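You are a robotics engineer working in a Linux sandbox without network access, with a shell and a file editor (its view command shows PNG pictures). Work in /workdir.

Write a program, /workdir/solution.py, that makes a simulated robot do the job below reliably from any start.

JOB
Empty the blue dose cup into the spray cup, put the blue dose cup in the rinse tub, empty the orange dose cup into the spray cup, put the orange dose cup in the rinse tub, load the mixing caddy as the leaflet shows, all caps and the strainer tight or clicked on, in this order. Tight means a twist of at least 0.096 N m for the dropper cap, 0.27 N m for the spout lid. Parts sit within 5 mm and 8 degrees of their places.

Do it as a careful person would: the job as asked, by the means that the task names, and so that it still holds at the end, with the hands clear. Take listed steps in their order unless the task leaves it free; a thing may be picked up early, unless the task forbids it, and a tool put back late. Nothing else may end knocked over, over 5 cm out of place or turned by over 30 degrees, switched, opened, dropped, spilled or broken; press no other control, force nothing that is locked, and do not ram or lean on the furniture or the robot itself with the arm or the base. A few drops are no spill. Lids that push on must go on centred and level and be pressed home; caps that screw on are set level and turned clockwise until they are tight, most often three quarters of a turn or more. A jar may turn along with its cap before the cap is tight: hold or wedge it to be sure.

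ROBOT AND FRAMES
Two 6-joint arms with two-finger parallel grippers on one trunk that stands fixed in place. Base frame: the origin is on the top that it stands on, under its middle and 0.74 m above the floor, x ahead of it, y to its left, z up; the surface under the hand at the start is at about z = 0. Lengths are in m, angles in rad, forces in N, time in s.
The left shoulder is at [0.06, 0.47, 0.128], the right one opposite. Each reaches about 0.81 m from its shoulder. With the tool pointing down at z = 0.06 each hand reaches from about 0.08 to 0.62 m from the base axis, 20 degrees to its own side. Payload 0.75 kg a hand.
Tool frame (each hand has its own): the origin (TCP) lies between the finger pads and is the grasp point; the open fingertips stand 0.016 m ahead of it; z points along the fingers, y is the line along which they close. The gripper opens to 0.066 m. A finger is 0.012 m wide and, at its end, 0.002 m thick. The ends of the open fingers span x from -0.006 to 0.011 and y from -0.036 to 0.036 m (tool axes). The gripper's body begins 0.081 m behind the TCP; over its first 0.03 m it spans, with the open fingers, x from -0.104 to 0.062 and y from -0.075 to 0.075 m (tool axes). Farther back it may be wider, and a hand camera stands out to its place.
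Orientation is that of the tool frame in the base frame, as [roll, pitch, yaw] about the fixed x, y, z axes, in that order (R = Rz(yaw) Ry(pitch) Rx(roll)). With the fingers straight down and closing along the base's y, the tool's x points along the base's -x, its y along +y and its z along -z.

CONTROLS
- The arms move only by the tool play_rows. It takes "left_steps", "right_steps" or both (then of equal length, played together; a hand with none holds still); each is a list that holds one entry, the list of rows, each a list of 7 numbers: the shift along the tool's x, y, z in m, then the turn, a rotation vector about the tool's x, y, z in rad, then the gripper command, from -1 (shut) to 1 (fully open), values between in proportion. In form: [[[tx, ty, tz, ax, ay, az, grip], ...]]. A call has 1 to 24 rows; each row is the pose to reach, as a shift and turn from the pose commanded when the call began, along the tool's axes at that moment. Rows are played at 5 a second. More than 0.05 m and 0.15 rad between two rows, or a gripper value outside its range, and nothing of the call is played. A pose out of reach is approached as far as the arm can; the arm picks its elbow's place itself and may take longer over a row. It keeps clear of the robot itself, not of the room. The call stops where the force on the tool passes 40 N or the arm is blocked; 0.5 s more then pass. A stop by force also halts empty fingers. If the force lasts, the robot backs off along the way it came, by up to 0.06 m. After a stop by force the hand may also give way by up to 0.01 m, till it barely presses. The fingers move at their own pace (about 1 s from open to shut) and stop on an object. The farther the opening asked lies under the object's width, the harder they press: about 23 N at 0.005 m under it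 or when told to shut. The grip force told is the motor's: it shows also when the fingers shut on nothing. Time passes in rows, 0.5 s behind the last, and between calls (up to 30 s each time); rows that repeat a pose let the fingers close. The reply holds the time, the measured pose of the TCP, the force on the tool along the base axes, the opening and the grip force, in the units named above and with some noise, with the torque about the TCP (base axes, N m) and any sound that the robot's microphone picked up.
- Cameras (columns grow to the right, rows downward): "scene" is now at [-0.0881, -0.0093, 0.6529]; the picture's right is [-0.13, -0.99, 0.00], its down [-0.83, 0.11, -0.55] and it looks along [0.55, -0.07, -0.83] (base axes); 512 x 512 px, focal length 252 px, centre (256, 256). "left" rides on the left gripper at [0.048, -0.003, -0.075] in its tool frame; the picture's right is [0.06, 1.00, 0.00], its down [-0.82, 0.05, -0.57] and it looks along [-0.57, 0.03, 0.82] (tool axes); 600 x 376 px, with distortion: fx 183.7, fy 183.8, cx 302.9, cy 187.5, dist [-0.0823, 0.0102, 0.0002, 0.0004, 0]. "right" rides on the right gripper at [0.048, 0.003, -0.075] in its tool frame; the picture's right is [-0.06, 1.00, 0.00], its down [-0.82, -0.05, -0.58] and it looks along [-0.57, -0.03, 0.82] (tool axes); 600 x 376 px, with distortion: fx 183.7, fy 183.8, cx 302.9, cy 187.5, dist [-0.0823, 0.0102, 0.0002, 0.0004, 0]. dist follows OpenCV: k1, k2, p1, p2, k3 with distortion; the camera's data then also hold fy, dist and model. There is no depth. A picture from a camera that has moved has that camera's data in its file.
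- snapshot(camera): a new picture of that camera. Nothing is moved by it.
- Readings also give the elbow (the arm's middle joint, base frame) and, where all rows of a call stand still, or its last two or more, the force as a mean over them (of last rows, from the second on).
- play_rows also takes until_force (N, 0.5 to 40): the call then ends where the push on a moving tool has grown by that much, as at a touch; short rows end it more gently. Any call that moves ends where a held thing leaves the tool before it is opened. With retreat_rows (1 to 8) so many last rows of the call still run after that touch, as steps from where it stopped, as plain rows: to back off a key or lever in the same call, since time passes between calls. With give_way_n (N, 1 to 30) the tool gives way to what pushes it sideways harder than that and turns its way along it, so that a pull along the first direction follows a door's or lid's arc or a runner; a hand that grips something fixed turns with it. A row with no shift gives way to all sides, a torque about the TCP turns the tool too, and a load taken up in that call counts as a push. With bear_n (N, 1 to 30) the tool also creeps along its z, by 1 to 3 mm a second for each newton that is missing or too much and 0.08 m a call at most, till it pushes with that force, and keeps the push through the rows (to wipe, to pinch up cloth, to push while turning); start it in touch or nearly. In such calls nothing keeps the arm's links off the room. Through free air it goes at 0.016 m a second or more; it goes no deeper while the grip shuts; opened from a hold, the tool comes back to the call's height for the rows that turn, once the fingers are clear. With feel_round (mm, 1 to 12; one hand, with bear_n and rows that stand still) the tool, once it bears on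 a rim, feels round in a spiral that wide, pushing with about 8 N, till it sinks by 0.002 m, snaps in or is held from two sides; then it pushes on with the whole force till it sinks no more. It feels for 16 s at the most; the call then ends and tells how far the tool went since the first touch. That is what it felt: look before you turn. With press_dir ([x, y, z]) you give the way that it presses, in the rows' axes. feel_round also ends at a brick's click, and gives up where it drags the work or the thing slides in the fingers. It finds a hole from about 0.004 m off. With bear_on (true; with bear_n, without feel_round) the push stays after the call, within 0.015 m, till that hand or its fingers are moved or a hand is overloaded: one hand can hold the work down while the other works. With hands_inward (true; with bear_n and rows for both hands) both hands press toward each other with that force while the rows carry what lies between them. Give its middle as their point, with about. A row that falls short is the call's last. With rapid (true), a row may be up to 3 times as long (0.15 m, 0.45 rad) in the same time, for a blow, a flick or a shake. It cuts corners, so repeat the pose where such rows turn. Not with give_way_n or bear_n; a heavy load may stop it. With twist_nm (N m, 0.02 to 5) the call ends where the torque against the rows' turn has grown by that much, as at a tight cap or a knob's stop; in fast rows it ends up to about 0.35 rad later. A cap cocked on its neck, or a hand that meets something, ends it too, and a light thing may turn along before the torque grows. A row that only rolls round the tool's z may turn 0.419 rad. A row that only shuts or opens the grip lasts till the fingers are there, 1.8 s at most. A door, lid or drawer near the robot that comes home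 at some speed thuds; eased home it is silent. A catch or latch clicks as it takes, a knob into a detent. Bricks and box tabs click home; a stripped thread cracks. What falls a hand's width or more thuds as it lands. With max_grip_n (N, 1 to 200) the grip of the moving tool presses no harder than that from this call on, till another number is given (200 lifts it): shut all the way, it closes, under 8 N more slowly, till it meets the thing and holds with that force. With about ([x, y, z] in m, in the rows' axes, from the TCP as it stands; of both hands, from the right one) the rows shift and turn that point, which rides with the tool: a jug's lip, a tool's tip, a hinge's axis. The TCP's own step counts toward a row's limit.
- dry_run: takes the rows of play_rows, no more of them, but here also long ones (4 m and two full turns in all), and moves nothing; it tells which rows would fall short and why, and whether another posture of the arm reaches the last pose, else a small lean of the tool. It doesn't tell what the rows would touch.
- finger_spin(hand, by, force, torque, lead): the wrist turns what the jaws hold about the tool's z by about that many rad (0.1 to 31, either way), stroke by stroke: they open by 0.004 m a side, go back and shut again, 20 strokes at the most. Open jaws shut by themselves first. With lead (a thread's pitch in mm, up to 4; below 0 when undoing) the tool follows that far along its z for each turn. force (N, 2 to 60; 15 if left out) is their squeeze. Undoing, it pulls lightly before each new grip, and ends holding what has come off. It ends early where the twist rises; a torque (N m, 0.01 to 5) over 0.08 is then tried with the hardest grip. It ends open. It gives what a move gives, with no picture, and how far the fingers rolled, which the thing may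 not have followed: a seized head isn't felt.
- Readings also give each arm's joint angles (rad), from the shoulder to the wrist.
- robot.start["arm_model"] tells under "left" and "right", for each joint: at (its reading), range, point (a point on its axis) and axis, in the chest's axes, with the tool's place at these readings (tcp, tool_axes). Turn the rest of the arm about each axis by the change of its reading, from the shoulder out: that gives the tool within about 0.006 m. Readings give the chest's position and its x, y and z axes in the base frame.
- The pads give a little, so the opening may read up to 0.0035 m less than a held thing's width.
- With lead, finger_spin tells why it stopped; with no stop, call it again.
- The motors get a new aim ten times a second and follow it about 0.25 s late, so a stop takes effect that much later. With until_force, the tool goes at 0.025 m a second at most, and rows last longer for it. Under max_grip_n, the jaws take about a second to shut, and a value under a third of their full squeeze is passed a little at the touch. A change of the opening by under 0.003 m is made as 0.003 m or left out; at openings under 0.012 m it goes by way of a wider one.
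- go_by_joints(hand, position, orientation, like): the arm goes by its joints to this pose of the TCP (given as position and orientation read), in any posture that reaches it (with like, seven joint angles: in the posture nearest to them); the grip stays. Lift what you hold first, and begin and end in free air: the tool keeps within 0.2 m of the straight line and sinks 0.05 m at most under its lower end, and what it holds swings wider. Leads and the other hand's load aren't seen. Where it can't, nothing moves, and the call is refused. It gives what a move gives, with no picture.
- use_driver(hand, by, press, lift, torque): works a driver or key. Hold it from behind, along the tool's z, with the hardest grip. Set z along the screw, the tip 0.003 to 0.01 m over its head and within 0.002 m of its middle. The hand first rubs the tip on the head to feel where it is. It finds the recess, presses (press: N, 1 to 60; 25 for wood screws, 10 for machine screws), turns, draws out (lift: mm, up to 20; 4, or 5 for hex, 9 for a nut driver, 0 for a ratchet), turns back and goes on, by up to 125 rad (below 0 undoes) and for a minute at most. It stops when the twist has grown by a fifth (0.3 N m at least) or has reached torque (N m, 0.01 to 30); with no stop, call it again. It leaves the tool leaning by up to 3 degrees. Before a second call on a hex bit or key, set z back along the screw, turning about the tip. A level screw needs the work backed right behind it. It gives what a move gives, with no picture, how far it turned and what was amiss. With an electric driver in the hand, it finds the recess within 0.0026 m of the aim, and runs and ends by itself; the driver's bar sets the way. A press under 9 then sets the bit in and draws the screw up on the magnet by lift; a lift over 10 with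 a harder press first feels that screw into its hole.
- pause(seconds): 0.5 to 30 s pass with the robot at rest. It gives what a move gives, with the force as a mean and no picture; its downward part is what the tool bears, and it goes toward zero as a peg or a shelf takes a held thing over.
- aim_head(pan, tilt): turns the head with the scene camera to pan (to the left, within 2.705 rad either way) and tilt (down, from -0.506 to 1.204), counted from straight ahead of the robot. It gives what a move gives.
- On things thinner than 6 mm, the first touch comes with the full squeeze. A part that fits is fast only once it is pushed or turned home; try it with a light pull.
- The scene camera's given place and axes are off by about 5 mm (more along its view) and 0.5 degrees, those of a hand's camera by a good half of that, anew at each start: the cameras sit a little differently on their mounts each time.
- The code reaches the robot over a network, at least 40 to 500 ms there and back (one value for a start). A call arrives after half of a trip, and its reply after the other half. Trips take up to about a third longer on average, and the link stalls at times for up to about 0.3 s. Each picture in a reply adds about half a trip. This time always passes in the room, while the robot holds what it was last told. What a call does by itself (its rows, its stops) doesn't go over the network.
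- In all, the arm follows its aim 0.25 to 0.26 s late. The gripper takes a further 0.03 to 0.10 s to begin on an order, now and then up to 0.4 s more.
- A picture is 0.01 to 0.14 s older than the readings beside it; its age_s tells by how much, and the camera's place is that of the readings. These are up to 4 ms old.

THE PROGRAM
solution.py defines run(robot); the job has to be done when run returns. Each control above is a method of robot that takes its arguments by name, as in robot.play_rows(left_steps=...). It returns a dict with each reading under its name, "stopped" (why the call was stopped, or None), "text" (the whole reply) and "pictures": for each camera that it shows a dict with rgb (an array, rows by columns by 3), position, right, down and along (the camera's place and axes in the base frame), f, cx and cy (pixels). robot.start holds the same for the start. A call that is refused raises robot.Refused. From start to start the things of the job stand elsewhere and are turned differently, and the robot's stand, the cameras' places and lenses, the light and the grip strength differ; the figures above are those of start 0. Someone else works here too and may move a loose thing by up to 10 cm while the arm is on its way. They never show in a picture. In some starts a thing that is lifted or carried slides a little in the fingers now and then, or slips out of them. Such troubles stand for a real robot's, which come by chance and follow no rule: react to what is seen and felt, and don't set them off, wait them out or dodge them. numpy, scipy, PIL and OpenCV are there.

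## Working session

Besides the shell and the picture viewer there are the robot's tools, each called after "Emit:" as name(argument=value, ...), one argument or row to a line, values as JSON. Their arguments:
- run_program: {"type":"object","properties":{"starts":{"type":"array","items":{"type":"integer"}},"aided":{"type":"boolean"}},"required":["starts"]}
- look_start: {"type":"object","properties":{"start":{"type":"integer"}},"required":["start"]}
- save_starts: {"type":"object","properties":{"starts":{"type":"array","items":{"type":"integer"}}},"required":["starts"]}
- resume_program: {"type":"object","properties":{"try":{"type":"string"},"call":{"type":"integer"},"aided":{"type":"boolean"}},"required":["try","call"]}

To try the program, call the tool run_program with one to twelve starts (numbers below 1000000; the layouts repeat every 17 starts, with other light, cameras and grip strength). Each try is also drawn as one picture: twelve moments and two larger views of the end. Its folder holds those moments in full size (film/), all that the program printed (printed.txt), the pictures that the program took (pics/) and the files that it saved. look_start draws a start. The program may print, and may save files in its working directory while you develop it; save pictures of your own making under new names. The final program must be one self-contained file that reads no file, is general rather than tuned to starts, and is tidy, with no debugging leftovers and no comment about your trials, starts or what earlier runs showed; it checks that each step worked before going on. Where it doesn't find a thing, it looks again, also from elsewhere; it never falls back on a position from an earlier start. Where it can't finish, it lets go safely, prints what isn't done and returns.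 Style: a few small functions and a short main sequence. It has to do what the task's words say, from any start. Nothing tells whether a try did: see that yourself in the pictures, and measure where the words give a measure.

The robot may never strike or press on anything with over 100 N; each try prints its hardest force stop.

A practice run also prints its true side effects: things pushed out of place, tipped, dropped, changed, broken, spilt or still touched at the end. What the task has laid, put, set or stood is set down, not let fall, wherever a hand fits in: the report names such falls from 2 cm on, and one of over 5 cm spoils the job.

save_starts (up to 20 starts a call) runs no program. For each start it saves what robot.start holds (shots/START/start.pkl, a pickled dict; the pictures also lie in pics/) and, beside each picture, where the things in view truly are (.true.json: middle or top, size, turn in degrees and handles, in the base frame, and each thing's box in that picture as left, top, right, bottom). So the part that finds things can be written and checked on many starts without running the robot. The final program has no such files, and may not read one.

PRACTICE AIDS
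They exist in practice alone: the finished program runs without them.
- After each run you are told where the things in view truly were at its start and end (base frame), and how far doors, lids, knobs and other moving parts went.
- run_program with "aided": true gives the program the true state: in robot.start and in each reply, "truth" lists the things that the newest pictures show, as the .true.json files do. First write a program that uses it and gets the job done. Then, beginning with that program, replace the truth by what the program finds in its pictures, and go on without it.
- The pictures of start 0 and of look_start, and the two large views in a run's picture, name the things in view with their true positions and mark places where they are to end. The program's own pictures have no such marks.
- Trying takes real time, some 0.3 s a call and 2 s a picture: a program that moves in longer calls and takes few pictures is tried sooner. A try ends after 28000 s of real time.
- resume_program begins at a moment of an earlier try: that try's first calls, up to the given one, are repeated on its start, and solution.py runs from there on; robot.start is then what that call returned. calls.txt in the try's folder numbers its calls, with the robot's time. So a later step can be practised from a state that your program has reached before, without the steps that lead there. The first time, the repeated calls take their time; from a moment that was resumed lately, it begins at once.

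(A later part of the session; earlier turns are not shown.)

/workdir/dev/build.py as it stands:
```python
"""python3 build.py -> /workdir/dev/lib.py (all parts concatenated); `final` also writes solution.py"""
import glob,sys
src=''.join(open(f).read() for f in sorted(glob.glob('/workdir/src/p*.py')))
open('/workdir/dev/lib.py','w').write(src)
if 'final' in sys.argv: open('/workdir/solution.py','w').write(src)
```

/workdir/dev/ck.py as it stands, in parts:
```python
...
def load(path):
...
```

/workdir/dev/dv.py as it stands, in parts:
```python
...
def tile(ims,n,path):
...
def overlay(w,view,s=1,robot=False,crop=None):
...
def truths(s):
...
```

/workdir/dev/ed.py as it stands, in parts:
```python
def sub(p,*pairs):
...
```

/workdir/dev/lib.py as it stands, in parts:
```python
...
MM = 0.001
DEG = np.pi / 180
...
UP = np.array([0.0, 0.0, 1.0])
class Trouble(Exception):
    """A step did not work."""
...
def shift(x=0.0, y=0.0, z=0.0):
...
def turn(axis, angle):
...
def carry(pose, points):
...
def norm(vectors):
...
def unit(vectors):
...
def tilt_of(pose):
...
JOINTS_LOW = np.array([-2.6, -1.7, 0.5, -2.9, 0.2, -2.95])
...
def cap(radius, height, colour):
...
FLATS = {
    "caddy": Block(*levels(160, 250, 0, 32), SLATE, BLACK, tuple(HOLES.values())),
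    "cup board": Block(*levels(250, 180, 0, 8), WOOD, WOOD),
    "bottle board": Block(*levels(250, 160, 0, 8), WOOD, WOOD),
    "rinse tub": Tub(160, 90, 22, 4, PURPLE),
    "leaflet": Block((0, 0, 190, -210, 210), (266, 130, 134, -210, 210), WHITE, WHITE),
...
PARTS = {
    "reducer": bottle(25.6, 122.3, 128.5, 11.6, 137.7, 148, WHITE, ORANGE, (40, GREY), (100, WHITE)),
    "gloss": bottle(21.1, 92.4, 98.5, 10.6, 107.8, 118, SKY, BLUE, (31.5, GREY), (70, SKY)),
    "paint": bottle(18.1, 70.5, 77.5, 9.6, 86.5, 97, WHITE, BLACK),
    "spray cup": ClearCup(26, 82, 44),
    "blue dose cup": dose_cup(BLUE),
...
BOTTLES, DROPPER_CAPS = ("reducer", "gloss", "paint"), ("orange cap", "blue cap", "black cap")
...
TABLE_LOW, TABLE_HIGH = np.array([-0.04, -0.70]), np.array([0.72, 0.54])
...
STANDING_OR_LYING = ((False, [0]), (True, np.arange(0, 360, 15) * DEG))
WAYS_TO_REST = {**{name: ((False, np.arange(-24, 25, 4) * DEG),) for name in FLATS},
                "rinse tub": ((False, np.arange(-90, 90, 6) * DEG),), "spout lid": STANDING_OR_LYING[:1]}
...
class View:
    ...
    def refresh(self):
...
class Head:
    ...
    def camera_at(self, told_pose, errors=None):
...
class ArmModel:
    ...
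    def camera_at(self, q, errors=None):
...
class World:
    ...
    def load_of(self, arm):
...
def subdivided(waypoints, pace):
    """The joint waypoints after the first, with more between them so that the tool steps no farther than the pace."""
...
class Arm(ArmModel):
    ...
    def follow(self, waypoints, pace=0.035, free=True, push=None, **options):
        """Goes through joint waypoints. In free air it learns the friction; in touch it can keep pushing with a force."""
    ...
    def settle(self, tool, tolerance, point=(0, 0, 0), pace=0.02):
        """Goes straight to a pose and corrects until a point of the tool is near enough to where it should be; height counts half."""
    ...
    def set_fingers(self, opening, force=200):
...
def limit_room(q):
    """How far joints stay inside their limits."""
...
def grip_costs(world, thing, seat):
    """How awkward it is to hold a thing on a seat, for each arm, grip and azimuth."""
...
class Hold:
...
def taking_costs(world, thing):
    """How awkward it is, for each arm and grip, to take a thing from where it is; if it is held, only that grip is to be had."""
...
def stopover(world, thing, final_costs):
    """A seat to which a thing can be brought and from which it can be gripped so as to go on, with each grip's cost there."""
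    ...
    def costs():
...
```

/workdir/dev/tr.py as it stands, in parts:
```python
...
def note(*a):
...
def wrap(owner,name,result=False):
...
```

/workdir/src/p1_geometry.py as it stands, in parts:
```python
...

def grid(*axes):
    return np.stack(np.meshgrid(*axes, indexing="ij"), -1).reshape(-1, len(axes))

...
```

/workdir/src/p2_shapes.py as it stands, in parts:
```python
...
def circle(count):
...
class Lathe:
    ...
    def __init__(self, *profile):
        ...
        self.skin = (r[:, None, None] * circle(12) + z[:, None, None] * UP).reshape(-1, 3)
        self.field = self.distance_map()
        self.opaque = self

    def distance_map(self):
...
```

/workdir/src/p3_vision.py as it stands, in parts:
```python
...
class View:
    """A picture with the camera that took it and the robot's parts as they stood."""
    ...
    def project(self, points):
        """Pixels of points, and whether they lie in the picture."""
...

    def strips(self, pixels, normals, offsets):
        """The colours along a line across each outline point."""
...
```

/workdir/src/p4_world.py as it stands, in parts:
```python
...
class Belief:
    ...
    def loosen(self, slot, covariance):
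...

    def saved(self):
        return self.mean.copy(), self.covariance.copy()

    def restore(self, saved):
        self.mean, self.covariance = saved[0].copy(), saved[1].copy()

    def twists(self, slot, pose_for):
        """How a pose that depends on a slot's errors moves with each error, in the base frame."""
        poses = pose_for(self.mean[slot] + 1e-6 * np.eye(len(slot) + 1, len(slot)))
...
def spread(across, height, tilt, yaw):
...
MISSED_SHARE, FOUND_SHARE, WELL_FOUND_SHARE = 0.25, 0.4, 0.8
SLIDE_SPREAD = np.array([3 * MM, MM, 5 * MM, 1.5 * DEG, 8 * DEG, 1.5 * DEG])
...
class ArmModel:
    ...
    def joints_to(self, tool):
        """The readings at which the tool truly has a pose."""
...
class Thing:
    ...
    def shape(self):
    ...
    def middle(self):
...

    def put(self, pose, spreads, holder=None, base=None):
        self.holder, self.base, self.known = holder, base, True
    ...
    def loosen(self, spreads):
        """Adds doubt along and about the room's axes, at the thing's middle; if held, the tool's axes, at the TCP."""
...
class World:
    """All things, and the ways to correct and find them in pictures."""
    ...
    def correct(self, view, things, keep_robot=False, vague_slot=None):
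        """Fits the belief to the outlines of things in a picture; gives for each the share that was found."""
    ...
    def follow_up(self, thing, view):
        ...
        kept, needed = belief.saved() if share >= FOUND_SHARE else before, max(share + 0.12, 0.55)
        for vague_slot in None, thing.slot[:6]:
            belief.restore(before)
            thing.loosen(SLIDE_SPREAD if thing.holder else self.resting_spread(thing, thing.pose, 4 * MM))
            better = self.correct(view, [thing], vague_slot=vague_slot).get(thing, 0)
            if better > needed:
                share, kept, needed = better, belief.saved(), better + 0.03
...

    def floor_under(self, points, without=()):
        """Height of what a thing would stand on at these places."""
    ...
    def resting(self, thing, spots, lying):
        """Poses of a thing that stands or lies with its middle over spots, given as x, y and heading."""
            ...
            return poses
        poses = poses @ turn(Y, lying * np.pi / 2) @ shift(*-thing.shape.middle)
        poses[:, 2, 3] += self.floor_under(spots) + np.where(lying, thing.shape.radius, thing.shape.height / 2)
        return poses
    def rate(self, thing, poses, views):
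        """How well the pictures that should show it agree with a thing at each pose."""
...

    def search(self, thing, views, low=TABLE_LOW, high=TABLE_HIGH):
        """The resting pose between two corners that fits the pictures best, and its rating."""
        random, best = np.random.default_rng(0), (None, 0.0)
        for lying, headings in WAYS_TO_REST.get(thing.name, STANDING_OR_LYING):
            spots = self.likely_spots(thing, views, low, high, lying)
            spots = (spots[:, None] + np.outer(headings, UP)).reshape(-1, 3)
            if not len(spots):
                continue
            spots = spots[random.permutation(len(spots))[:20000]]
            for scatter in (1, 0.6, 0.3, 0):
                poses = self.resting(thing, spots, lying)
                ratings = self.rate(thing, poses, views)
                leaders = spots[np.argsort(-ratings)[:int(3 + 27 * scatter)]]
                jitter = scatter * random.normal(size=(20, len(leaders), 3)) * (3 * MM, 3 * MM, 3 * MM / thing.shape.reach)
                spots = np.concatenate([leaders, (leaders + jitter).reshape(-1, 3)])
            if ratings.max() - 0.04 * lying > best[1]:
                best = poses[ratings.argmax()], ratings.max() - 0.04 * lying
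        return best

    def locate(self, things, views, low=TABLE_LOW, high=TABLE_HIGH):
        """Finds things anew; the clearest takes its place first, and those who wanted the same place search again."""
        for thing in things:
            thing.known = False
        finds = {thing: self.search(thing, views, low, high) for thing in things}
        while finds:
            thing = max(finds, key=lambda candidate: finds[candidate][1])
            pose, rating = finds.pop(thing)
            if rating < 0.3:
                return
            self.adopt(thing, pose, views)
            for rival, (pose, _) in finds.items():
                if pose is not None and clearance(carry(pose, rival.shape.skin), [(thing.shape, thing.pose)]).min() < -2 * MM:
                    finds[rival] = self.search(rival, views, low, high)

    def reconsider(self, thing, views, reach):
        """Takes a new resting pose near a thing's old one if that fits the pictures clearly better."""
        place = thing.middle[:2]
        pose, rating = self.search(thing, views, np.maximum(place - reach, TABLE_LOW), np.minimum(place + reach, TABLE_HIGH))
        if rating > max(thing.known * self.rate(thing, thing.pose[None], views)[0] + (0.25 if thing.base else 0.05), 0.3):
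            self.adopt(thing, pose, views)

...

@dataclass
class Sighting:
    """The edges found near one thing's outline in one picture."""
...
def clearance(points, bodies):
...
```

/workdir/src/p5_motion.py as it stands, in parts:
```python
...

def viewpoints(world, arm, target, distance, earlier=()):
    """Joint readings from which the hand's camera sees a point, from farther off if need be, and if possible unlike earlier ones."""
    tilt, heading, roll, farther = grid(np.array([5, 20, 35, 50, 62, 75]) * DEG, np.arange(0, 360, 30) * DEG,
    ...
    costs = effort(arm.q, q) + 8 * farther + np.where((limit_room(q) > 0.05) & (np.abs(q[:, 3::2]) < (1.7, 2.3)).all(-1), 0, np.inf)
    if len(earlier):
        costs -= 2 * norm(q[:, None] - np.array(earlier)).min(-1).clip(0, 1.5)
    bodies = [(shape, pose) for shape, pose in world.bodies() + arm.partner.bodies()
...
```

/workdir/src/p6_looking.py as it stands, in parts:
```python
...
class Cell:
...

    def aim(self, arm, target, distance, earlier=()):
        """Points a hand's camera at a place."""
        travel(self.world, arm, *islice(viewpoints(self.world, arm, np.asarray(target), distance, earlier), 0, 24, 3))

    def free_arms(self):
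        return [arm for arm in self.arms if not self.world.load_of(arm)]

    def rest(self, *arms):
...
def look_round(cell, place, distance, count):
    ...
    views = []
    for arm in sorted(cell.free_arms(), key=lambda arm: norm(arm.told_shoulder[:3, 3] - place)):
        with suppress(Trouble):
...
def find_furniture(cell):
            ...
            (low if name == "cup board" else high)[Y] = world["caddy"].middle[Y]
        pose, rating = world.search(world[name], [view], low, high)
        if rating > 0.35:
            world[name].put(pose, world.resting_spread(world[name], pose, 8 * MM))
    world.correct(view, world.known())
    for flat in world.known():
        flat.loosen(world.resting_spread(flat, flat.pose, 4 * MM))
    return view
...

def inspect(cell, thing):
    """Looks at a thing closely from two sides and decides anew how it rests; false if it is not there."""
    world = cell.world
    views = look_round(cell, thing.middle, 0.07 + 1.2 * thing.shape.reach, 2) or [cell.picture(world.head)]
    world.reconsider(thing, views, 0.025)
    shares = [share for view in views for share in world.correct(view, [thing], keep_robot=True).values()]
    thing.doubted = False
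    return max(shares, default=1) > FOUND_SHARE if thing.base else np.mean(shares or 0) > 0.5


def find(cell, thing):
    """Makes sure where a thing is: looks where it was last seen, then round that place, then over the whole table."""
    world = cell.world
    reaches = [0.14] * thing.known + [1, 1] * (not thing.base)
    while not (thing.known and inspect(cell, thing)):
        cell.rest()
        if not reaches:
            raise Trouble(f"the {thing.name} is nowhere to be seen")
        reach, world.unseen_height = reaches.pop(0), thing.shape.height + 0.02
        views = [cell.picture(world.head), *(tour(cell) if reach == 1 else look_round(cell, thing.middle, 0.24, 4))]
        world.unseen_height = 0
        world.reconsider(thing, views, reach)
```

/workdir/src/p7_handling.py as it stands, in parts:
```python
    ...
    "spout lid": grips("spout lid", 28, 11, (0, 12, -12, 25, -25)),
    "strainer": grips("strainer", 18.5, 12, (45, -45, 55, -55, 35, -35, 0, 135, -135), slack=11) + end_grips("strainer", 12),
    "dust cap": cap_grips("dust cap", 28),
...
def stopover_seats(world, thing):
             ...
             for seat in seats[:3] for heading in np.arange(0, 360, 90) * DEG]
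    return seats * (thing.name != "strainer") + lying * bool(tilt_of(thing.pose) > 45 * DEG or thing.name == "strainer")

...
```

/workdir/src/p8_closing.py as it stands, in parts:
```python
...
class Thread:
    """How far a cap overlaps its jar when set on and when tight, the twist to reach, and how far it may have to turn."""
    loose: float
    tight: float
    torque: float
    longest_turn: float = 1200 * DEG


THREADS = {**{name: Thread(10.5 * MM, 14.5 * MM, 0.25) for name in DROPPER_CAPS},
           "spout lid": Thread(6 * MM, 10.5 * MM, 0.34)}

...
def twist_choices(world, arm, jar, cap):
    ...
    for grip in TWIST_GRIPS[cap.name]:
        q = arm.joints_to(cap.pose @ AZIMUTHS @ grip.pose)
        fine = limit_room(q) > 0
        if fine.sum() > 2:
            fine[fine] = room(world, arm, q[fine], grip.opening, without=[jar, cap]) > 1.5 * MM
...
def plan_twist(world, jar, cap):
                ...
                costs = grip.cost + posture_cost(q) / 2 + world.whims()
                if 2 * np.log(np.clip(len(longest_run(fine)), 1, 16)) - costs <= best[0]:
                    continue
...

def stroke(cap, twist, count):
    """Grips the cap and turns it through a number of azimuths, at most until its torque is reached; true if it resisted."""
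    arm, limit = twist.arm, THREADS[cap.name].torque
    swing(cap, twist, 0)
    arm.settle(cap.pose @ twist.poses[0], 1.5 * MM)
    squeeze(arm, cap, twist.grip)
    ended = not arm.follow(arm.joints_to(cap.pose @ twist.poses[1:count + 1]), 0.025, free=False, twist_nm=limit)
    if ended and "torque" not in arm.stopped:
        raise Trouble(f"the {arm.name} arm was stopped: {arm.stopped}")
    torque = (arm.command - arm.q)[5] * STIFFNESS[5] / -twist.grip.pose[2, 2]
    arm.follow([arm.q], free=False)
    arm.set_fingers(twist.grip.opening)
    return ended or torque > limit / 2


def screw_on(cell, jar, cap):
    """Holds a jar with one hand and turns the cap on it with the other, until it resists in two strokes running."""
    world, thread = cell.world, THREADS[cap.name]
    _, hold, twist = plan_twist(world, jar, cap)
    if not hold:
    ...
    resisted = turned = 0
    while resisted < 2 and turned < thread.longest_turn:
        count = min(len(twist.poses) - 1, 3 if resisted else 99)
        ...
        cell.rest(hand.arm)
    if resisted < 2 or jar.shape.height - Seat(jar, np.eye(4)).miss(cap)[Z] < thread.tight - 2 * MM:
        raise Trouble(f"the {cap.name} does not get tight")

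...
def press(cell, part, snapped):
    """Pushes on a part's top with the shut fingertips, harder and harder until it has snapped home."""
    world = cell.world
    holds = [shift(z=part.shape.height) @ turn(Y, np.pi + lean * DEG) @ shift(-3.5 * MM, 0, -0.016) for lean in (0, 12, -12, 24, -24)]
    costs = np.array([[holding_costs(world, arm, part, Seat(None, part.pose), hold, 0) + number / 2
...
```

```bash
cd /workdir/dev; export OMP_NUM_THREADS=1; cp -r ../src ../bak/src_035; cat ed.py; cat > /tmp/e.py <<'E'
import sys; sys.path.insert(0,'/workdir/dev')
from ed import sub
sub('p8_closing.py','Thread(10.5 * MM, 14.5 * MM, 0.25)','Thread(10.5 * MM, 14.5 * MM, 0.17)','10.5 * MM, 0.34)','10.5 * MM, 0.31)',
'''    torque: float
    longest_turn: float = 1200 * DEG
''','''    torque: float
''',
'''when set on and when tight, the twist to reach, and how far it may have to turn."""''','''when set on and when tight, and the twist to reach."""''',
'''           "spout lid": Thread(6 * MM, 10.5 * MM, 0.31)}
''','''           "spout lid": Thread(6 * MM, 10.5 * MM, 0.31)}
STROKE_AZIMUTHS, FEED_PER_AZIMUTH = 11, 0.12 * MM
''',
'''        q = arm.joints_to(cap.pose @ AZIMUTHS @ grip.pose)
        fine = limit_room(q) > 0
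''','''        q, backed_off = arm.joints_to(cap.pose @ AZIMUTHS @ grip.pose @ shift(z=[[0], [-0.05]]))
        fine = (limit_room(q) > 0) & (backed_off[:, 2] > JOINTS_LOW[2] - 0.03)
''',
'1, 16)) - costs','1, STROKE_AZIMUTHS)) - costs','[:16]','[:STROKE_AZIMUTHS]',
('def stroke(cap','def screw_on'),'''def stroke(cap, twist, count):
    """Grips the cap and turns it, in a single call, through a number of azimuths or until its torque is reached; true if it is."""
    arm = twist.arm
    swing(cap, twist, 0)
    arm.settle(cap.pose @ twist.poses[0], 1.5 * MM)
    squeeze(arm, cap, twist.grip)
    tools = cap.pose @ shift(z=-FEED_PER_AZIMUTH * np.arange(count)) @ twist.poses[1:count + 1]
    path = subdivided([arm.q, *arm.joints_to(tools)], 0.032)[:21]
    resisted = not arm.follow(path, free=False, twist_nm=THREADS[cap.name].torque)
    if resisted and "torque" not in arm.stopped:
        raise Trouble(f"the {arm.name} arm was stopped: {arm.stopped}")
    arm.follow([arm.q], free=False)
    arm.set_fingers(twist.grip.opening)
    return resisted


''',
'turned < thread.longest_turn','turned < 1200 * DEG',
'''    if resisted < 2 or jar.shape.height - Seat(jar, np.eye(4)).miss(cap)[Z] < thread.tight - 2 * MM:
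''','''    overlap = jar.shape.height - Seat(jar, np.eye(4)).miss(cap)[Z]
    if resisted < 2 or (turned < 270 * DEG and overlap < THREADS[cap.name].tight - 2.5 * MM):
''',
'''    world, thread = cell.world, THREADS[cap.name]
    _, hold''','''    world = cell.world
    _, hold''')
sub('p7_handling.py','(45, -45, 55, -55, 35, -35, 0, 135, -135), slack=11)','(45, -45, 55, -55, 35, -35, 0, 80, -80, 100, -100, 135, -135), slack=11)')
sub('p4_world.py','''            thing.loosen(SLIDE_SPREAD if thing.holder else self.resting_spread(thing, thing.pose, 4 * MM))
            better = self.correct(view, [thing], vague_slot=vague_slot).get(thing, 0)
''','''            self.unsettle(thing)
            better = self.correct(view, stack, vague_slot=vague_slot).get(thing, 0)
''','''        for vague_slot in None, thing.slot[:6]:
''','''        stack = thing.stack()
        for vague_slot in None, np.concatenate([part.slot[:6] for part in stack]):
''','''    def floor_under(self''','''    def unsettle(self, thing):
        """Adds as much doubt as a thing can have shifted; a cap moves mostly with its jar."""
        if thing.holder:
            thing.loosen(SLIDE_SPREAD)
        elif not thing.base:
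            thing.loosen(self.resting_spread(thing, thing.pose, 4 * MM))
        elif thing.base.name in FLATS:
            thing.loosen(spread(3 * MM, 2 * MM, 3 * DEG, 0))
        else:
            thing.loosen(spread(MM, 2 * MM, 2 * DEG, 0))
            self.unsettle(thing.base)

    def floor_under(self''',
'''    def put(self, pose, spreads''','''    def stack(self):
        """The thing and the parts that it sits on."""
        return [self] + (self.base.stack() if self.base and self.base.name not in FLATS else [])

    def put(self, pose, spreads''',
'''        place = thing.middle[:2]
''','''        if thing.base:
            poses = np.array([thing.pose, thing.frame @ thing.anchor])
            thing.put(poses[self.rate(thing, poses, views).argmax()], spread(MM, 2 * MM, DEG, 0), base=thing.base)
        place = thing.middle[:2]
''')
E
python3 /tmp/e.py; python3 build.py; ls ../runs/034_start*/views | head -80
```

```text
def sub(p,*pairs):
    p='/workdir/src/'+p; s=open(p).read()
    for a,b in zip(pairs[::2],pairs[1::2]):
        if isinstance(a,tuple):
            i=s.index(a[0]); j=s.index(a[1],i) if a[1] else len(s); s=s[:i]+b+s[j:]
        else:
            assert s.count(a)==1,(p,a,s.count(a)); s=s.replace(a,b)
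    open(p,'w').write(s)
../runs/034_start1/views:
51_paint.pkl
55_orange cap.pkl
59_gloss.pkl
63_black cap.pkl
68_blue cap.pkl
72_reducer.pkl
76_spout lid.pkl
81_orange dose cup.pkl
85_dust cap.pkl
89_blue dose cup.pkl
93_spray cup.pkl
97_strainer.pkl

../runs/034_start4/views:
102_orange dose cup.pkl
106_blue dose cup.pkl
117_blue dose cup.pkl
122_blue dose cup.pkl
127_dust cap.pkl
49_orange cap.pkl
53_paint.pkl
57_reducer.pkl
61_gloss.pkl
65_black cap.pkl
76_black cap.pkl
80_black cap.pkl
84_blue cap.pkl
88_spray cup.pkl
94_strainer.pkl
98_spout lid.pkl

../runs/034_start5/views:
54_paint.pkl
58_gloss.pkl
62_black cap.pkl
66_blue cap.pkl
70_orange cap.pkl
74_reducer.pkl
79_spray cup.pkl
83_orange dose cup.pkl
87_spout lid.pkl
91_blue dose cup.pkl
95_strainer.pkl
99_dust cap.pkl

../runs/034_start6/views:
49_paint.pkl
53_reducer.pkl
57_gloss.pkl
61_orange cap.pkl
65_blue cap.pkl
69_black cap.pkl
75_spray cup.pkl
79_spout lid.pkl
83_blue dose cup.pkl
87_strainer.pkl
91_dust cap.pkl
95_orange dose cup.pkl
```

```bash
cd /workdir/dev; export OMP_NUM_THREADS=1; cat > /tmp/e.py <<'E'
import sys; sys.path.insert(0,'/workdir/dev')
from ed import sub
sub('p4_world.py','''        if thing.base:
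            poses = np.array([thing.pose, thing.frame @ thing.anchor])
            thing.put(poses[self.rate(thing, poses, views).argmax()], spread(MM, 2 * MM, DEG, 0), base=thing.base)
''','''        as_set_down = thing.frame @ thing.anchor
        if thing.base and self.rate(thing, np.array([thing.pose, as_set_down]), views).argmax():
            thing.put(as_set_down, spread(MM, 2 * MM, DEG, 0), base=thing.base)
''')
E
python3 /tmp/e.py; python3 build.py; cat > v1.py <<'E'
from dv import *
def lv(p):
    c,t,views=pickle.load(open('/workdir/runs/'+p,'rb'))
    for a,b in (c.arms,c.arms[::-1]): a.partner=b
    return c,t,views
if __name__=='__main__':
    ims=[]
    for p in sys.argv[1:]:
        c,t,views=lv(p)
        for v in views[:2]:
            v.refresh(); w=c.world; im=overlay(w,v,crop=(t.middle,.035,250)); k=w.known; w.known=lambda *a:[]; raw=overlay(w,v,crop=(t.middle,.035,250)); w.known=k; ims+=[raw,im]
    tile(ims,4,'/tmp/a.png')
E
python3 v1.py "034_start1/views/55_orange cap.pkl" "034_start1/views/97_strainer.pkl" "034_start4/views/65_black cap.pkl" "034_start4/views/80_black cap.pkl" "034_start4/views/127_dust cap.pkl" "034_start5/views/99_dust cap.pkl"
```

```text
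(no output)
```

View /tmp/a.png

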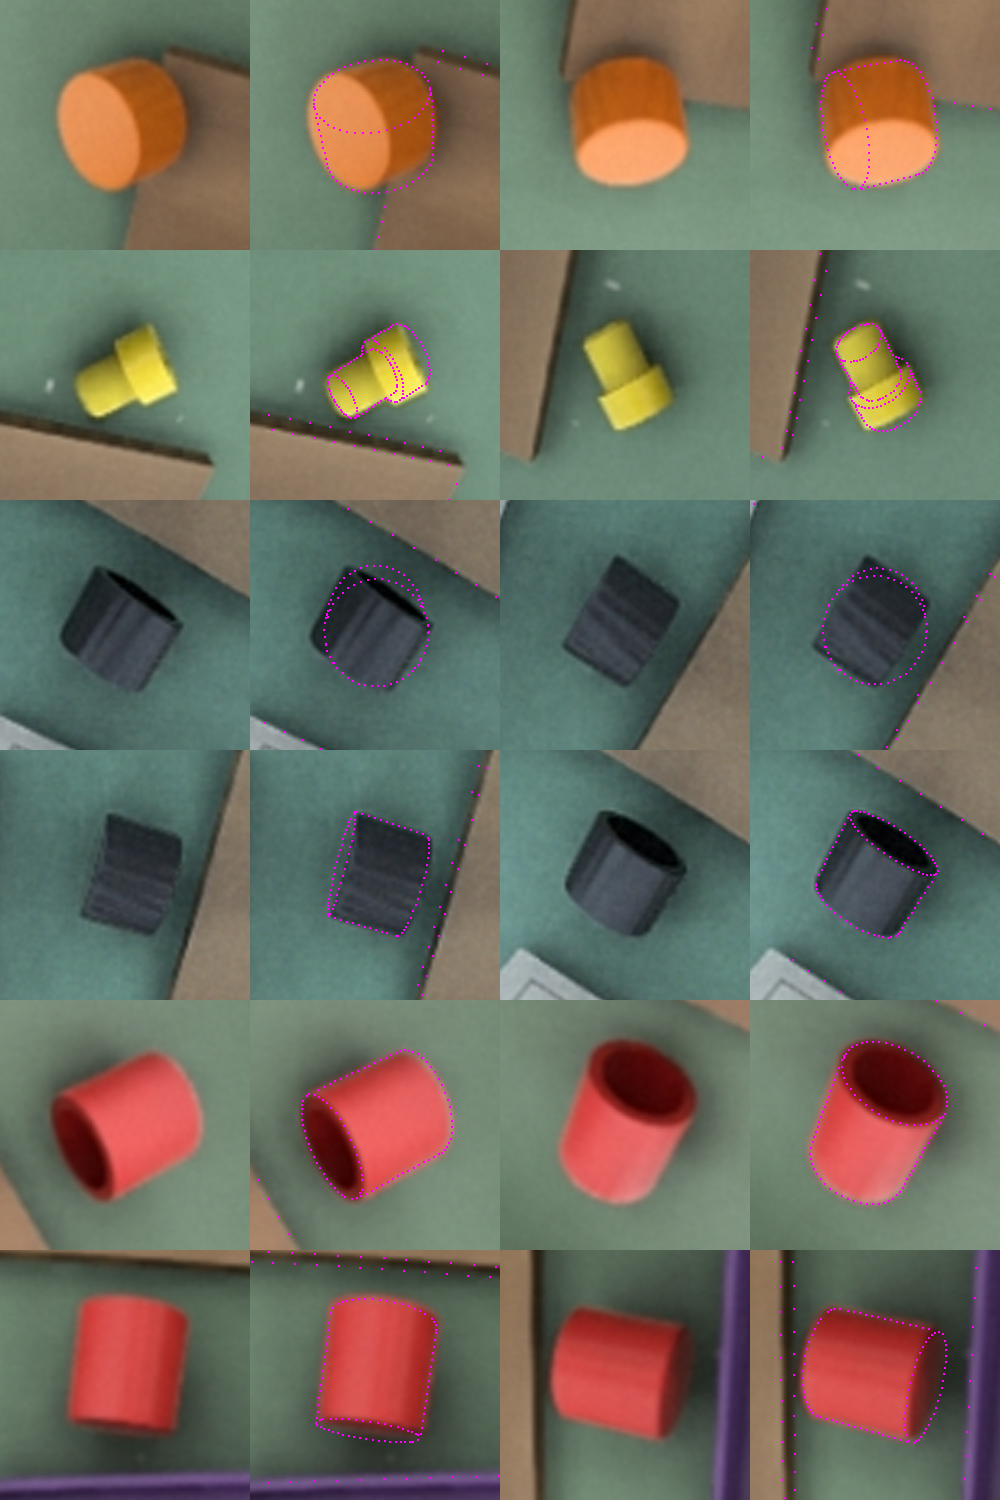

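```bash
cd /workdir/dev; export OMP_NUM_THREADS=1; python3 - <<'E'
from dv import *
for s in range(17):
    T=truths(s); print(s,[(n,t.get('tilt'),t.get('centre')) for n,t in T.items() if n in PARTS and t.get('tilt',0)>1])
print(T['strainer'])
E
```

```text
0 [('spray cup', 11, [0.48, 0.043, 0.045]), ('spout lid', 11, [0.194, 0.203, 0.022]), ('strainer', 82, [0.234, -0.04, 0.007])]
1 [('paint', 90, [0.189, -0.425, 0.017]), ('orange cap', 29, [0.417, -0.352, 0.015]), ('strainer', 82, [0.374, 0.309, 0.007])]
2 [('strainer', 82, [0.489, 0.303, 0.007])]
3 [('spray cup', 19, [0.407, 0.3, 0.047]), ('strainer', 82, [0.32, 0.25, 0.015])]
4 [('black cap', 90, [0.482, -0.302, 0.013]), ('strainer', 79, [0.416, 0.07, 0.016]), ('dust cap', 89, [0.493, 0.211, 0.014])]
5 [('strainer', 82, [0.182, 0.37, 0.007]), ('dust cap', 89, [0.337, 0.37, 0.014])]
6 [('reducer', 90, [0.568, -0.334, 0.025]), ('paint', 90, [0.133, -0.346, 0.018]), ('spout lid', 8, [0.153, 0.199, 0.021]), ('strainer', 82, [0.26, 0.276, 0.015])]
7 [('strainer', 82, [0.483, 0.243, 0.007])]
8 [('spout lid', 16, [0.156, 0.145, 0.024]), ('strainer', 82, [0.384, 0.069, 0.015])]
9 [('black cap', 27, [0.441, -0.151, 0.014]), ('strainer', 82, [0.215, 0.252, 0.015])]
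10 [('strainer', 82, [0.297, 0.281, 0.015]), ('dust cap', 19, [0.133, 0.234, 0.018])]
11 [('orange cap', 28, [0.463, -0.212, 0.015]), ('strainer', 82, [0.164, 0.218, 0.007])]
12 [('reducer', 90, [0.56, -0.352, 0.026]), ('strainer', 82, [0.229, 0.039, 0.007])]
13 [('reducer', 90, [0.455, -0.495, 0.026]), ('strainer', 82, [0.516, 0.3, 0.007])]
14 [('strainer', 82, [0.338, 0.118, 0.015])]
15 [('strainer', 82, [0.326, 0.199, 0.015])]
16 [('spray cup', 12, [0.484, 0.129, 0.045]), ('strainer', 82, [0.315, 0.256, 0.007])]
{'name': 'paint strainer', 'centre': [0.315, 0.256, 0.007], 'size': [0.017, 0.017, 0.022], 'yaw': 30.0, 'tilt': 82, 'foot_top_z': [-0.005, 0.02], 'box': [139, 273, 148, 280]}
```

```bash
cd /workdir/dev; export OMP_NUM_THREADS=1; cat > /tmp/e.py <<'E'
import sys; sys.path.insert(0,'/workdir/dev')
from ed import sub
sub('p2_shapes.py','''        self.field = self.distance_map()
        self.opaque = self
''','''        tilts = np.arange(70, 110) * DEG
        heights = (np.outer(np.sin(tilts), self.r) - np.outer(np.cos(tilts), self.z - self.height / 2)).max(-1)
        self.lying_tilt, self.lying_height = tilts[heights.argmin()], heights.min()
        self.field, self.opaque = self.distance_map(), self
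''')
sub('p4_world.py','turn(Y, lying * np.pi / 2)','turn(Y, lying * thing.shape.lying_tilt)','np.where(lying, thing.shape.radius, thing.shape.height / 2)','(thing.shape.lying_height if lying else thing.shape.height / 2)',
('    def search(self','@dataclass\nclass Sighting'),'''    def search(self, thing, views, low=TABLE_LOW, high=TABLE_HIGH):
        """For each way to rest, the pose between two corners that resembles the pictures most, with its rating; the best first."""
        random, finds = np.random.default_rng(0), []
        for lying, headings in WAYS_TO_REST.get(thing.name, STANDING_OR_LYING):
            spots = self.likely_spots(thing, views, low, high, lying)
            spots = (spots[:, None] + np.outer(headings, UP)).reshape(-1, 3)
            if not len(spots):
                continue
            spots = spots[random.permutation(len(spots))[:20000]]
            for scatter in (1, 0.6, 0.3, 0):
                poses = self.resting(thing, spots, lying)
                ratings = self.rate(thing, poses, views)
                leaders = spots[np.argsort(-ratings)[:int(3 + 27 * scatter)]]
                jitter = scatter * random.normal(size=(20, len(leaders), 3)) * (3 * MM, 3 * MM, 3 * MM / thing.shape.reach)
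                spots = np.concatenate([leaders, (leaders + jitter).reshape(-1, 3)])
            finds.append((poses[ratings.argmax()], ratings.max() - 0.04 * lying))
        return sorted((find for find in finds if find[1] > 0.3), key=lambda find: -find[1])

    def locate(self, things, views, low=TABLE_LOW, high=TABLE_HIGH):
        """Finds things anew; the clearest takes its place first, and those who wanted the same place search again."""
        finds = {thing: self.search(thing, views, low, high) for thing in things}
        while any(finds.values()):
            thing = max((thing for thing in finds if finds[thing]), key=lambda thing: finds[thing][0][1])
            self.adopt(thing, finds.pop(thing)[0][0], views)
            for rival, found in finds.items():
                if found and clearance(carry(found[0][0], rival.shape.skin), [(thing.shape, thing.pose)]).min() < -2 * MM:
                    finds[rival] = self.search(rival, views, low, high)

    def reconsider(self, thing, views, reach):
        """Of a thing's believed pose, the one it was set down in and resting poses near by, takes the one that fits best."""
        place, before = thing.middle[:2], thing.saved()
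        finds = self.search(thing, views, np.maximum(place - reach, TABLE_LOW), np.minimum(place + reach, TABLE_HIGH))
        choices = [(pose, None) for pose, _ in finds] + [(thing.frame @ thing.anchor, thing.base)] * bool(thing.base)
        best, kept = thing.known and self.agreement(thing, views) + 0.04, before
        for pose, base in choices:
            self.adopt(thing, pose, views, base)
            agreement = self.agreement(thing, views)
            if agreement > best:
                best, kept = agreement, thing.saved()
            thing.restore(before)
        thing.restore(kept)

    def adopt(self, thing, pose, views, base=None):
        """Takes a pose for a thing and fits it to the nearest pictures."""
        thing.put(pose, np.zeros(6), base=base)
        self.unsettle(thing)
        for view in nearest_views(thing, views):
            self.correct(view, [thing], keep_robot=True)

    def agreement(self, thing, views):
        """The share of a thing's outline that the nearest pictures show, less some for tilting; a share above 0.5 is good."""
        before, shares = self.belief.saved(), []
        for view in nearest_views(thing, views):
            thing.loosen(spread(MM, MM, 0, 0))
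            shares += self.correct(view, [thing], keep_robot=True).values()
            self.belief.restore(before)
        return np.mean(shares) if shares else FOUND_SHARE

    def resting_spread(self, thing, across):
        """The doubt about a resting pose: little in height and tilt, unless it may lean on an edge."""
        shape, lying = thing.shape, tilt_of(thing.pose) > 45 * DEG
        if thing.name in FLATS:
            return spread(across, 0.05 * MM, 0.0005, across / shape.reach)
        if np.ptp(self.floor_under(thing.middle + ((shape.reach if lying else shape.radius) + 4 * MM) * circle(16))):
            return spread(across, 3 * MM, min(6 * MM / shape.reach, 15 * DEG), across / shape.reach)
        return spread(across, (0.2 + 0.8 * lying) * MM, (0.2 + 2 * lying) * DEG, across / shape.reach)


def nearest_views(thing, views):
    return sorted(views, key=lambda view: norm(view.eye - thing.middle))[:8][::-1]


''',
'thing.loosen(self.resting_spread(thing, thing.pose, 4 * MM))\n        elif','thing.loosen(self.resting_spread(thing, 4 * MM))\n        elif',
'''    def stack(self):''','''    def saved(self):
        return self.anchor, self.base, self.known, self.belief.saved()

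    def restore(self, saved):
        self.anchor, self.base, self.known = saved[:3]
        self.belief.restore(saved[3])

    def stack(self):''')
sub('p6_looking.py','''        pose, rating = world.search(world[name], [view], low, high)
        if rating > 0.35:
            world[name].put(pose, world.resting_spread(world[name], pose, 8 * MM))
''','''        for pose, _ in world.search(world[name], [view], low, high):
            world[name].put(pose, world.resting_spread(world[name], 8 * MM))
''','''        flat.loosen(world.resting_spread(flat, flat.pose, 4 * MM))''','''        world.unsettle(flat)''')
E
python3 /tmp/e.py; python3 build.py; cat > v2.py <<'E'
from v1 import *
import glob
_ag=World.agreement
def ag(self,t,v):
    r=_ag(self,t,v); print(f'({tilt_of(t.pose)/DEG:.0f}:{r:.2f})',end=' '); return r
World.agreement=ag
for p in sorted(glob.glob('/workdir/runs/034_start*/views/*.pkl')):
    p=p.split('runs/')[1]
    if len(sys.argv)>1 and not any(a in p for a in sys.argv[1:]): continue
    c,t,views=lv(p); w=c.world; T=truths(int(p.split('/')[0][9:])).get(t.name,{}); t0=time.time(); print(p[4:],end=' ')
    w.reconsider(t,views,.025); print('-> %.0f'%(tilt_of(t.pose)/DEG),'true',T.get('tilt'),'%.1fs'%(time.time()-t0))
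E
python3 v2.py
```

```text
start1/views/51_paint.pkl (91:0.99) (90:0.98) (0:0.22) -> 91 true 90 1.2s
start1/views/55_orange cap.pkl (78:0.52) (14:0.55) (75:0.62) -> 75 true 29 0.7s
start1/views/59_gloss.pkl (0:0.84) (0:0.85) -> 0 true 0 0.5s
start1/views/63_black cap.pkl (0:0.91) (1:0.93) (78:0.29) -> 0 true 0 0.7s
start1/views/68_blue cap.pkl (0:0.95) (0:0.95) (93:0.33) -> 0 true 0 0.7s
start1/views/72_reducer.pkl (0:0.87) (0:0.88) -> 0 true 0 0.5s
start1/views/76_spout lid.pkl (0:0.93) (0:0.92) -> 0 true 0 0.5s
start1/views/81_orange dose cup.pkl (1:0.96) (0:0.97) (81:0.45) -> 1 true 0 0.7s
start1/views/85_dust cap.pkl (0:0.98) (0:0.98) (95:0.54) -> 0 true 0 0.7s
start1/views/89_blue dose cup.pkl (0:0.90) (0:0.52) (80:0.51) -> 0 true 0 0.7s
start1/views/93_spray cup.pkl (0:0.95) (0:0.94) (85:0.35) -> 0 true 0 0.8s
start1/views/97_strainer.pkl (114:0.57) (82:0.94) (0:0.39) -> 82 true 82 0.7s
start4/views/102_orange dose cup.pkl (0:0.88) (0:0.88) (82:0.28) -> 0 true 0 0.7s
start4/views/106_blue dose cup.pkl (0:0.53) (0:0.56) -> 0 true 0 0.4s
start4/views/117_blue dose cup.pkl (0:0.81) (0:0.81) (83:0.31) -> 0 true 0 1.3s
start4/views/122_blue dose cup.pkl (0:0.69) (0:0.78) (86:0.46) -> 0 true 0 0.7s
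start4/views/127_dust cap.pkl (92:0.95) (88:0.99) (0:0.51) -> 88 true 89 0.7s
start4/views/49_orange cap.pkl (0:0.95) (0:0.90) (81:0.41) -> 0 true 0 0.7s
start4/views/53_paint.pkl (0:0.90) (0:0.88) -> 0 true 0 0.5s
start4/views/57_reducer.pkl (0:0.88) (0:0.86) -> 0 true 0 0.5s
start4/views/61_gloss.pkl (0:0.73) (0:0.75) -> 0 true 0 0.5s
start4/views/65_black cap.pkl (0:0.42) (0:0.41) (89:0.97) -> 89 true 90 0.7s
start4/views/76_black cap.pkl (89:0.93) (91:0.92) (0:0.57) -> 89 true 90 1.4s
start4/views/80_black cap.pkl (90:0.87) (93:0.88) (0:0.44) -> 90 true 90 0.7s
start4/views/84_blue cap.pkl (0:0.98) (0:0.98) (91:0.42) -> 0 true 0 0.7s
start4/views/88_spray cup.pkl (0:0.94) (0:0.92) (93:0.51) -> 0 true 0 0.8s
start4/views/94_strainer.pkl (78:0.98) (78:0.99) (0:0.41) -> 78 true 79 0.8s
start4/views/98_spout lid.pkl (0:0.94) (0:0.91) -> 0 true 0 0.4s
start5/views/54_paint.pkl (0:0.91) (0:0.92) (91:0.34) -> 0 true 0 0.7s
start5/views/58_gloss.pkl (0:0.76) (0:0.77) -> 0 true 0 0.5s
start5/views/62_black cap.pkl (0:0.83) (0:0.83) (94:0.46) -> 0 true 0 0.6s
start5/views/66_blue cap.pkl (0:0.88) (0:0.86) (97:0.32) -> 0 true 0 0.7s
start5/views/70_orange cap.pkl (0:0.86) (0:0.88) (89:0.39) -> 0 true 0 0.7s
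start5/views/74_reducer.pkl (0:0.89) (0:0.88) -> 0 true 0 0.4s
start5/views/79_spray cup.pkl (0:0.90) (0:0.91) (90:0.50) -> 0 true 0 0.7s
start5/views/83_orange dose cup.pkl (0:0.93) (0:0.93) (62:0.32) -> 0 true 0 0.6s
start5/views/87_spout lid.pkl (1:0.97) (12:0.59) -> 1 true 0 0.4s
start5/views/91_blue dose cup.pkl (0:0.78) (0:0.72) (83:0.45) -> 0 true 0 0.7s
start5/views/95_strainer.pkl (82:0.88) (82:0.91) (0:0.26) -> 82 true 82 0.6s
start5/views/99_dust cap.pkl (94:0.75) (0:0.40) (89:0.94) -> 89 true 89 0.5s
start6/views/49_paint.pkl (90:1.00) (90:0.99) -> 90 true 90 0.3s
start6/views/53_reducer.pkl (90:0.91) (90:0.93) -> 90 true 90 0.4s
start6/views/57_gloss.pkl (0:0.85) (0:0.84) -> 0 true 0 0.5s
start6/views/61_orange cap.pkl (0:0.99) (0:1.00) (96:0.39) -> 0 true 0 0.8s
start6/views/65_blue cap.pkl (0:0.93) (0:0.93) (94:0.42) -> 0 true 0 0.7s
start6/views/69_black cap.pkl (0:0.85) (0:0.85) (89:0.36) -> 0 true 0 0.8s
start6/views/75_spray cup.pkl (0:0.99) (0:0.99) (96:0.45) -> 0 true 0 0.8s
start6/views/79_spout lid.pkl (9:0.93) (9:0.93) -> 9 true 8 0.5s
start6/views/83_blue dose cup.pkl (0:0.84) (0:0.82) (84:0.47) -> 0 true 0 0.8s
start6/views/87_strainer.pkl (80:0.96) (80:0.96) (0:0.43) -> 80 true 82 0.8s
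start6/views/91_dust cap.pkl (1:0.94) (0:0.96) (111:0.27) -> 1 true 0 0.7s
start6/views/95_orange dose cup.pkl (0:0.89) (0:0.87) (76:0.35) -> 0 true 0 0.6s
```

```bash
cd /workdir/dev; export OMP_NUM_THREADS=1; cat > /tmp/e.py <<'E'
import sys; sys.path.insert(0,'/workdir/dev')
from ed import sub
sub('p4_world.py','''        best, kept = thing.known and''','''        for pose, _ in finds:
            if tilt_of(pose) == 0 and self.at_edge(thing, pose):
                leans = shift(z=thing.shape.height / 2 + 4 * MM) @ turn(Z, np.arange(6) * 60 * DEG) @ turn(Y, 25 * DEG)
                choices += [(leaning, None) for leaning in pose @ leans @ shift(*-thing.shape.middle)]
        best, kept = thing.known and''','''            self.adopt(thing, pose, views, base)
''','''            if best > 0.85:
                break
            self.adopt(thing, pose, views, base)
''',
'''    def resting_spread(''','''    def at_edge(self, thing, pose):
        """Whether a part could touch floors of different heights."""
        return thing.name not in FLATS and np.ptp(self.floor_under(
            carry(pose, thing.shape.middle[None]) + circle(16) * (4 * MM + (thing.shape.reach if lies(pose) else thing.shape.radius))))

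    def resting_spread(''','''        shape, lying = thing.shape, tilt_of(thing.pose) > 45 * DEG
''','''        shape, lying = thing.shape, lies(thing.pose)
''','''        if np.ptp(self.floor_under(thing.middle + ((shape.reach if lying else shape.radius) + 4 * MM) * circle(16))):
''','''        if self.at_edge(thing, thing.pose):
''','''that the nearest pictures show, less some for tilting; a share above 0.5 is good."""''','''that the nearest pictures show."""''')
sub('p1_geometry.py','''def grid(''','''def lies(pose):
    return tilt_of(pose) > 45 * DEG


def grid(''')
sub('p7_handling.py','bool(tilt_of(thing.pose) > 45 * DEG or','bool(lies(thing.pose) or')
E
python3 /tmp/e.py; python3 build.py; python3 v2.py "1/views/55" ; python3 v1.py "034_start4/views/106_blue dose cup.pkl" "034_start4/views/122_blue dose cup.pkl" "034_start1/views/89_blue dose cup.pkl"
```

```text
start1/views/55_orange cap.pkl (78:0.52) (14:0.55) (75:0.62) (28:0.98) -> 28 true 29 1.3s
```

View /tmp/a.png

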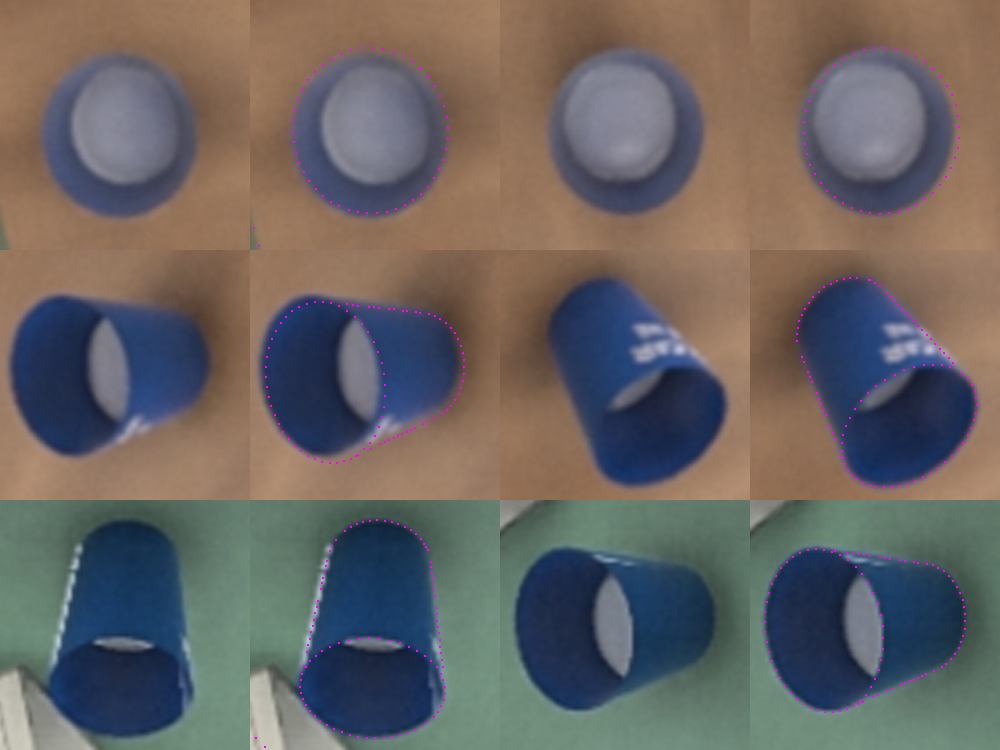

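```bash
cd /workdir/dev; export OMP_NUM_THREADS=1; cat > /tmp/e.py <<'E'
import sys; sys.path.insert(0,'/workdir/dev')
from ed import sub
sub('p3_vision.py','''    def strips(''','''    def brightness(self, points):
        pixels = self.project(points)[0][None].astype(np.float32)
        return np.median(cv2.remap(self.rgb, pixels, None, cv2.INTER_LINEAR).sum(-1))

    def strips(''')
sub('p5_motion.py','def viewpoints(world, arm, target, distance, earlier=()):','def viewpoints(world, arm, target, distance, earlier, side):',
'''sees a point, from farther off if need be, and if possible unlike earlier ones."""''','''sees a point, from a given side, and if possible unlike earlier ones."""''',
'''    if len(earlier):
''','''    if side is not None:
        costs[unit(arm.camera_at(q)[:, :3, 3] - target) @ side < 0.65] = np.inf
    if len(earlier):
''')
sub('p6_looking.py','def aim(self, arm, target, distance, earlier=()):','def aim(self, arm, target, distance, earlier=(), side=None):','distance, earlier), 0, 24, 3)','distance, earlier, side), 0, 24, 3)',
'''    def free_arms(self):
        return [arm for arm in self.arms if not self.world.load_of(arm)]
''','''    def free_arms(self, near=0):
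        """The arms that hold nothing, the one nearer to a place first."""
        return sorted((arm for arm in self.arms if not self.world.load_of(arm)), key=lambda arm: norm(arm.told_shoulder[:3, 3] - near))
''','for arm in sorted(cell.free_arms(), key=lambda arm: norm(arm.told_shoulder[:3, 3] - place)):','for arm in cell.free_arms(place):',
('def inspect(','def find(cell'),'''def inspect(cell, thing):
    """Looks at a thing closely from two sides and decides anew how it rests; false if it is not there."""
    world = cell.world
    views = look_round(cell, thing.middle, 0.07 + 1.2 * thing.shape.reach, 2) or [cell.picture(world.head)]
    world.reconsider(thing, views, 0.025)
    thing.doubted = False
    return world.agreement(thing, views) >= (FOUND_SHARE if thing.base else 0.5)


def find_open_end(cell, cap):
    """Looks at one end of a loose cap, which is dark inside if it is the open one, and turns the belief over if need be."""
    turned_over = shift(z=cap.shape.height) @ turn(X, np.pi)
    for arm, top in product(cell.free_arms(cap.middle), (True, False)):
        end = turned_over if top else np.eye(4)
        with suppress(Trouble):
            cell.aim(arm, (cap.pose @ end)[:3, 3], 0.08, side=-(cap.pose @ end)[:3, 2])
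            cell.look(arm, cap)
            inside, rim = (cell.view.brightness(carry(cap.pose @ end, share * cap.shape.radius * circle(24))) for share in (0.4, 0.9))
            if (inside < 0.65 * rim) == top:
                cap.put(cap.pose @ turned_over, spread(MM, 0.5 * MM, DEG, DEG))
            return


''','''        world.reconsider(thing, views, reach)
''','''        world.reconsider(thing, views, reach)
    if thing.name in (*DROPPER_CAPS, "dust cap") and not thing.base:
        find_open_end(cell, thing)
''')
E
python3 /tmp/e.py; python3 build.py; cat >> tr.py <<'E'
_br=View.brightness
def br(self,p):
    r=_br(self,p); note('brightness',r); return r
View.brightness=br
wrap(lib,'find_open_end')
E
echo '{"keep_views":0}' > cfg.json; python3 v2.py "1/views/55"; python3 - <<'E'
from ck import *
c=load('035_start2/15'); w=c.world; s=w['strainer']; seat=Seat(w['spout lid'],shift(z=0.0255),0.0085)
t=time.time(); costs=grip_costs(w,s,seat).min(-1); print(costs.round(1)); print(taking_costs(w,s).round(1)); print(stopover(w,s,costs),time.time()-t)
E
```

```text
start1/views/55_orange cap.pkl (78:0.52) (14:0.55) (75:0.62) (28:0.98) -> 28 true 29 1.5s
[[2.7 2.7 2.  4.1 2.6 2.  1.7 inf inf inf inf inf inf inf inf]
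 [0.6 4.1 1.2 4.3 1.7 1.6 inf inf inf inf inf inf inf inf inf]]
[[inf inf inf inf inf inf inf 4.3 inf 4.8 5.2 inf inf inf inf]
 [inf inf inf inf inf inf inf inf inf inf inf inf inf inf inf]]
(Seat(base=None, offset=array([[ 0.    , -1.    ,  0.    ,  0.19  ],
       [ 0.1736,  0.    ,  0.9848,  0.149 ],
       [-0.9848,  0.    ,  0.1736,  0.0061],
       [ 0.    ,  0.    ,  0.    ,  1.    ]]), depth=0.0), array([[2.6306, 2.6852, 1.9634, 3.3214, 4.5613,    inf,    inf, 1.5751, 6.4095, 2.8966, 5.1509,    inf,    inf, 2.6918, 2.78  ],
       [   inf,    inf,    inf,    inf,    inf,    inf,    inf,    inf,    inf, 3.5093, 3.6091,    inf,    inf,    inf,    inf]])) 6.103718519210815
```

```bash
cd /workdir/dev; (setsid nohup sh -c 'for i in $(seq 1 60); do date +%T; free -m | sed -n 2p; top -bn1 | sed -n 7,14p; sleep 120; done' > /tmp/mon.txt 2>&1 &)
```

```text
(no output)
```

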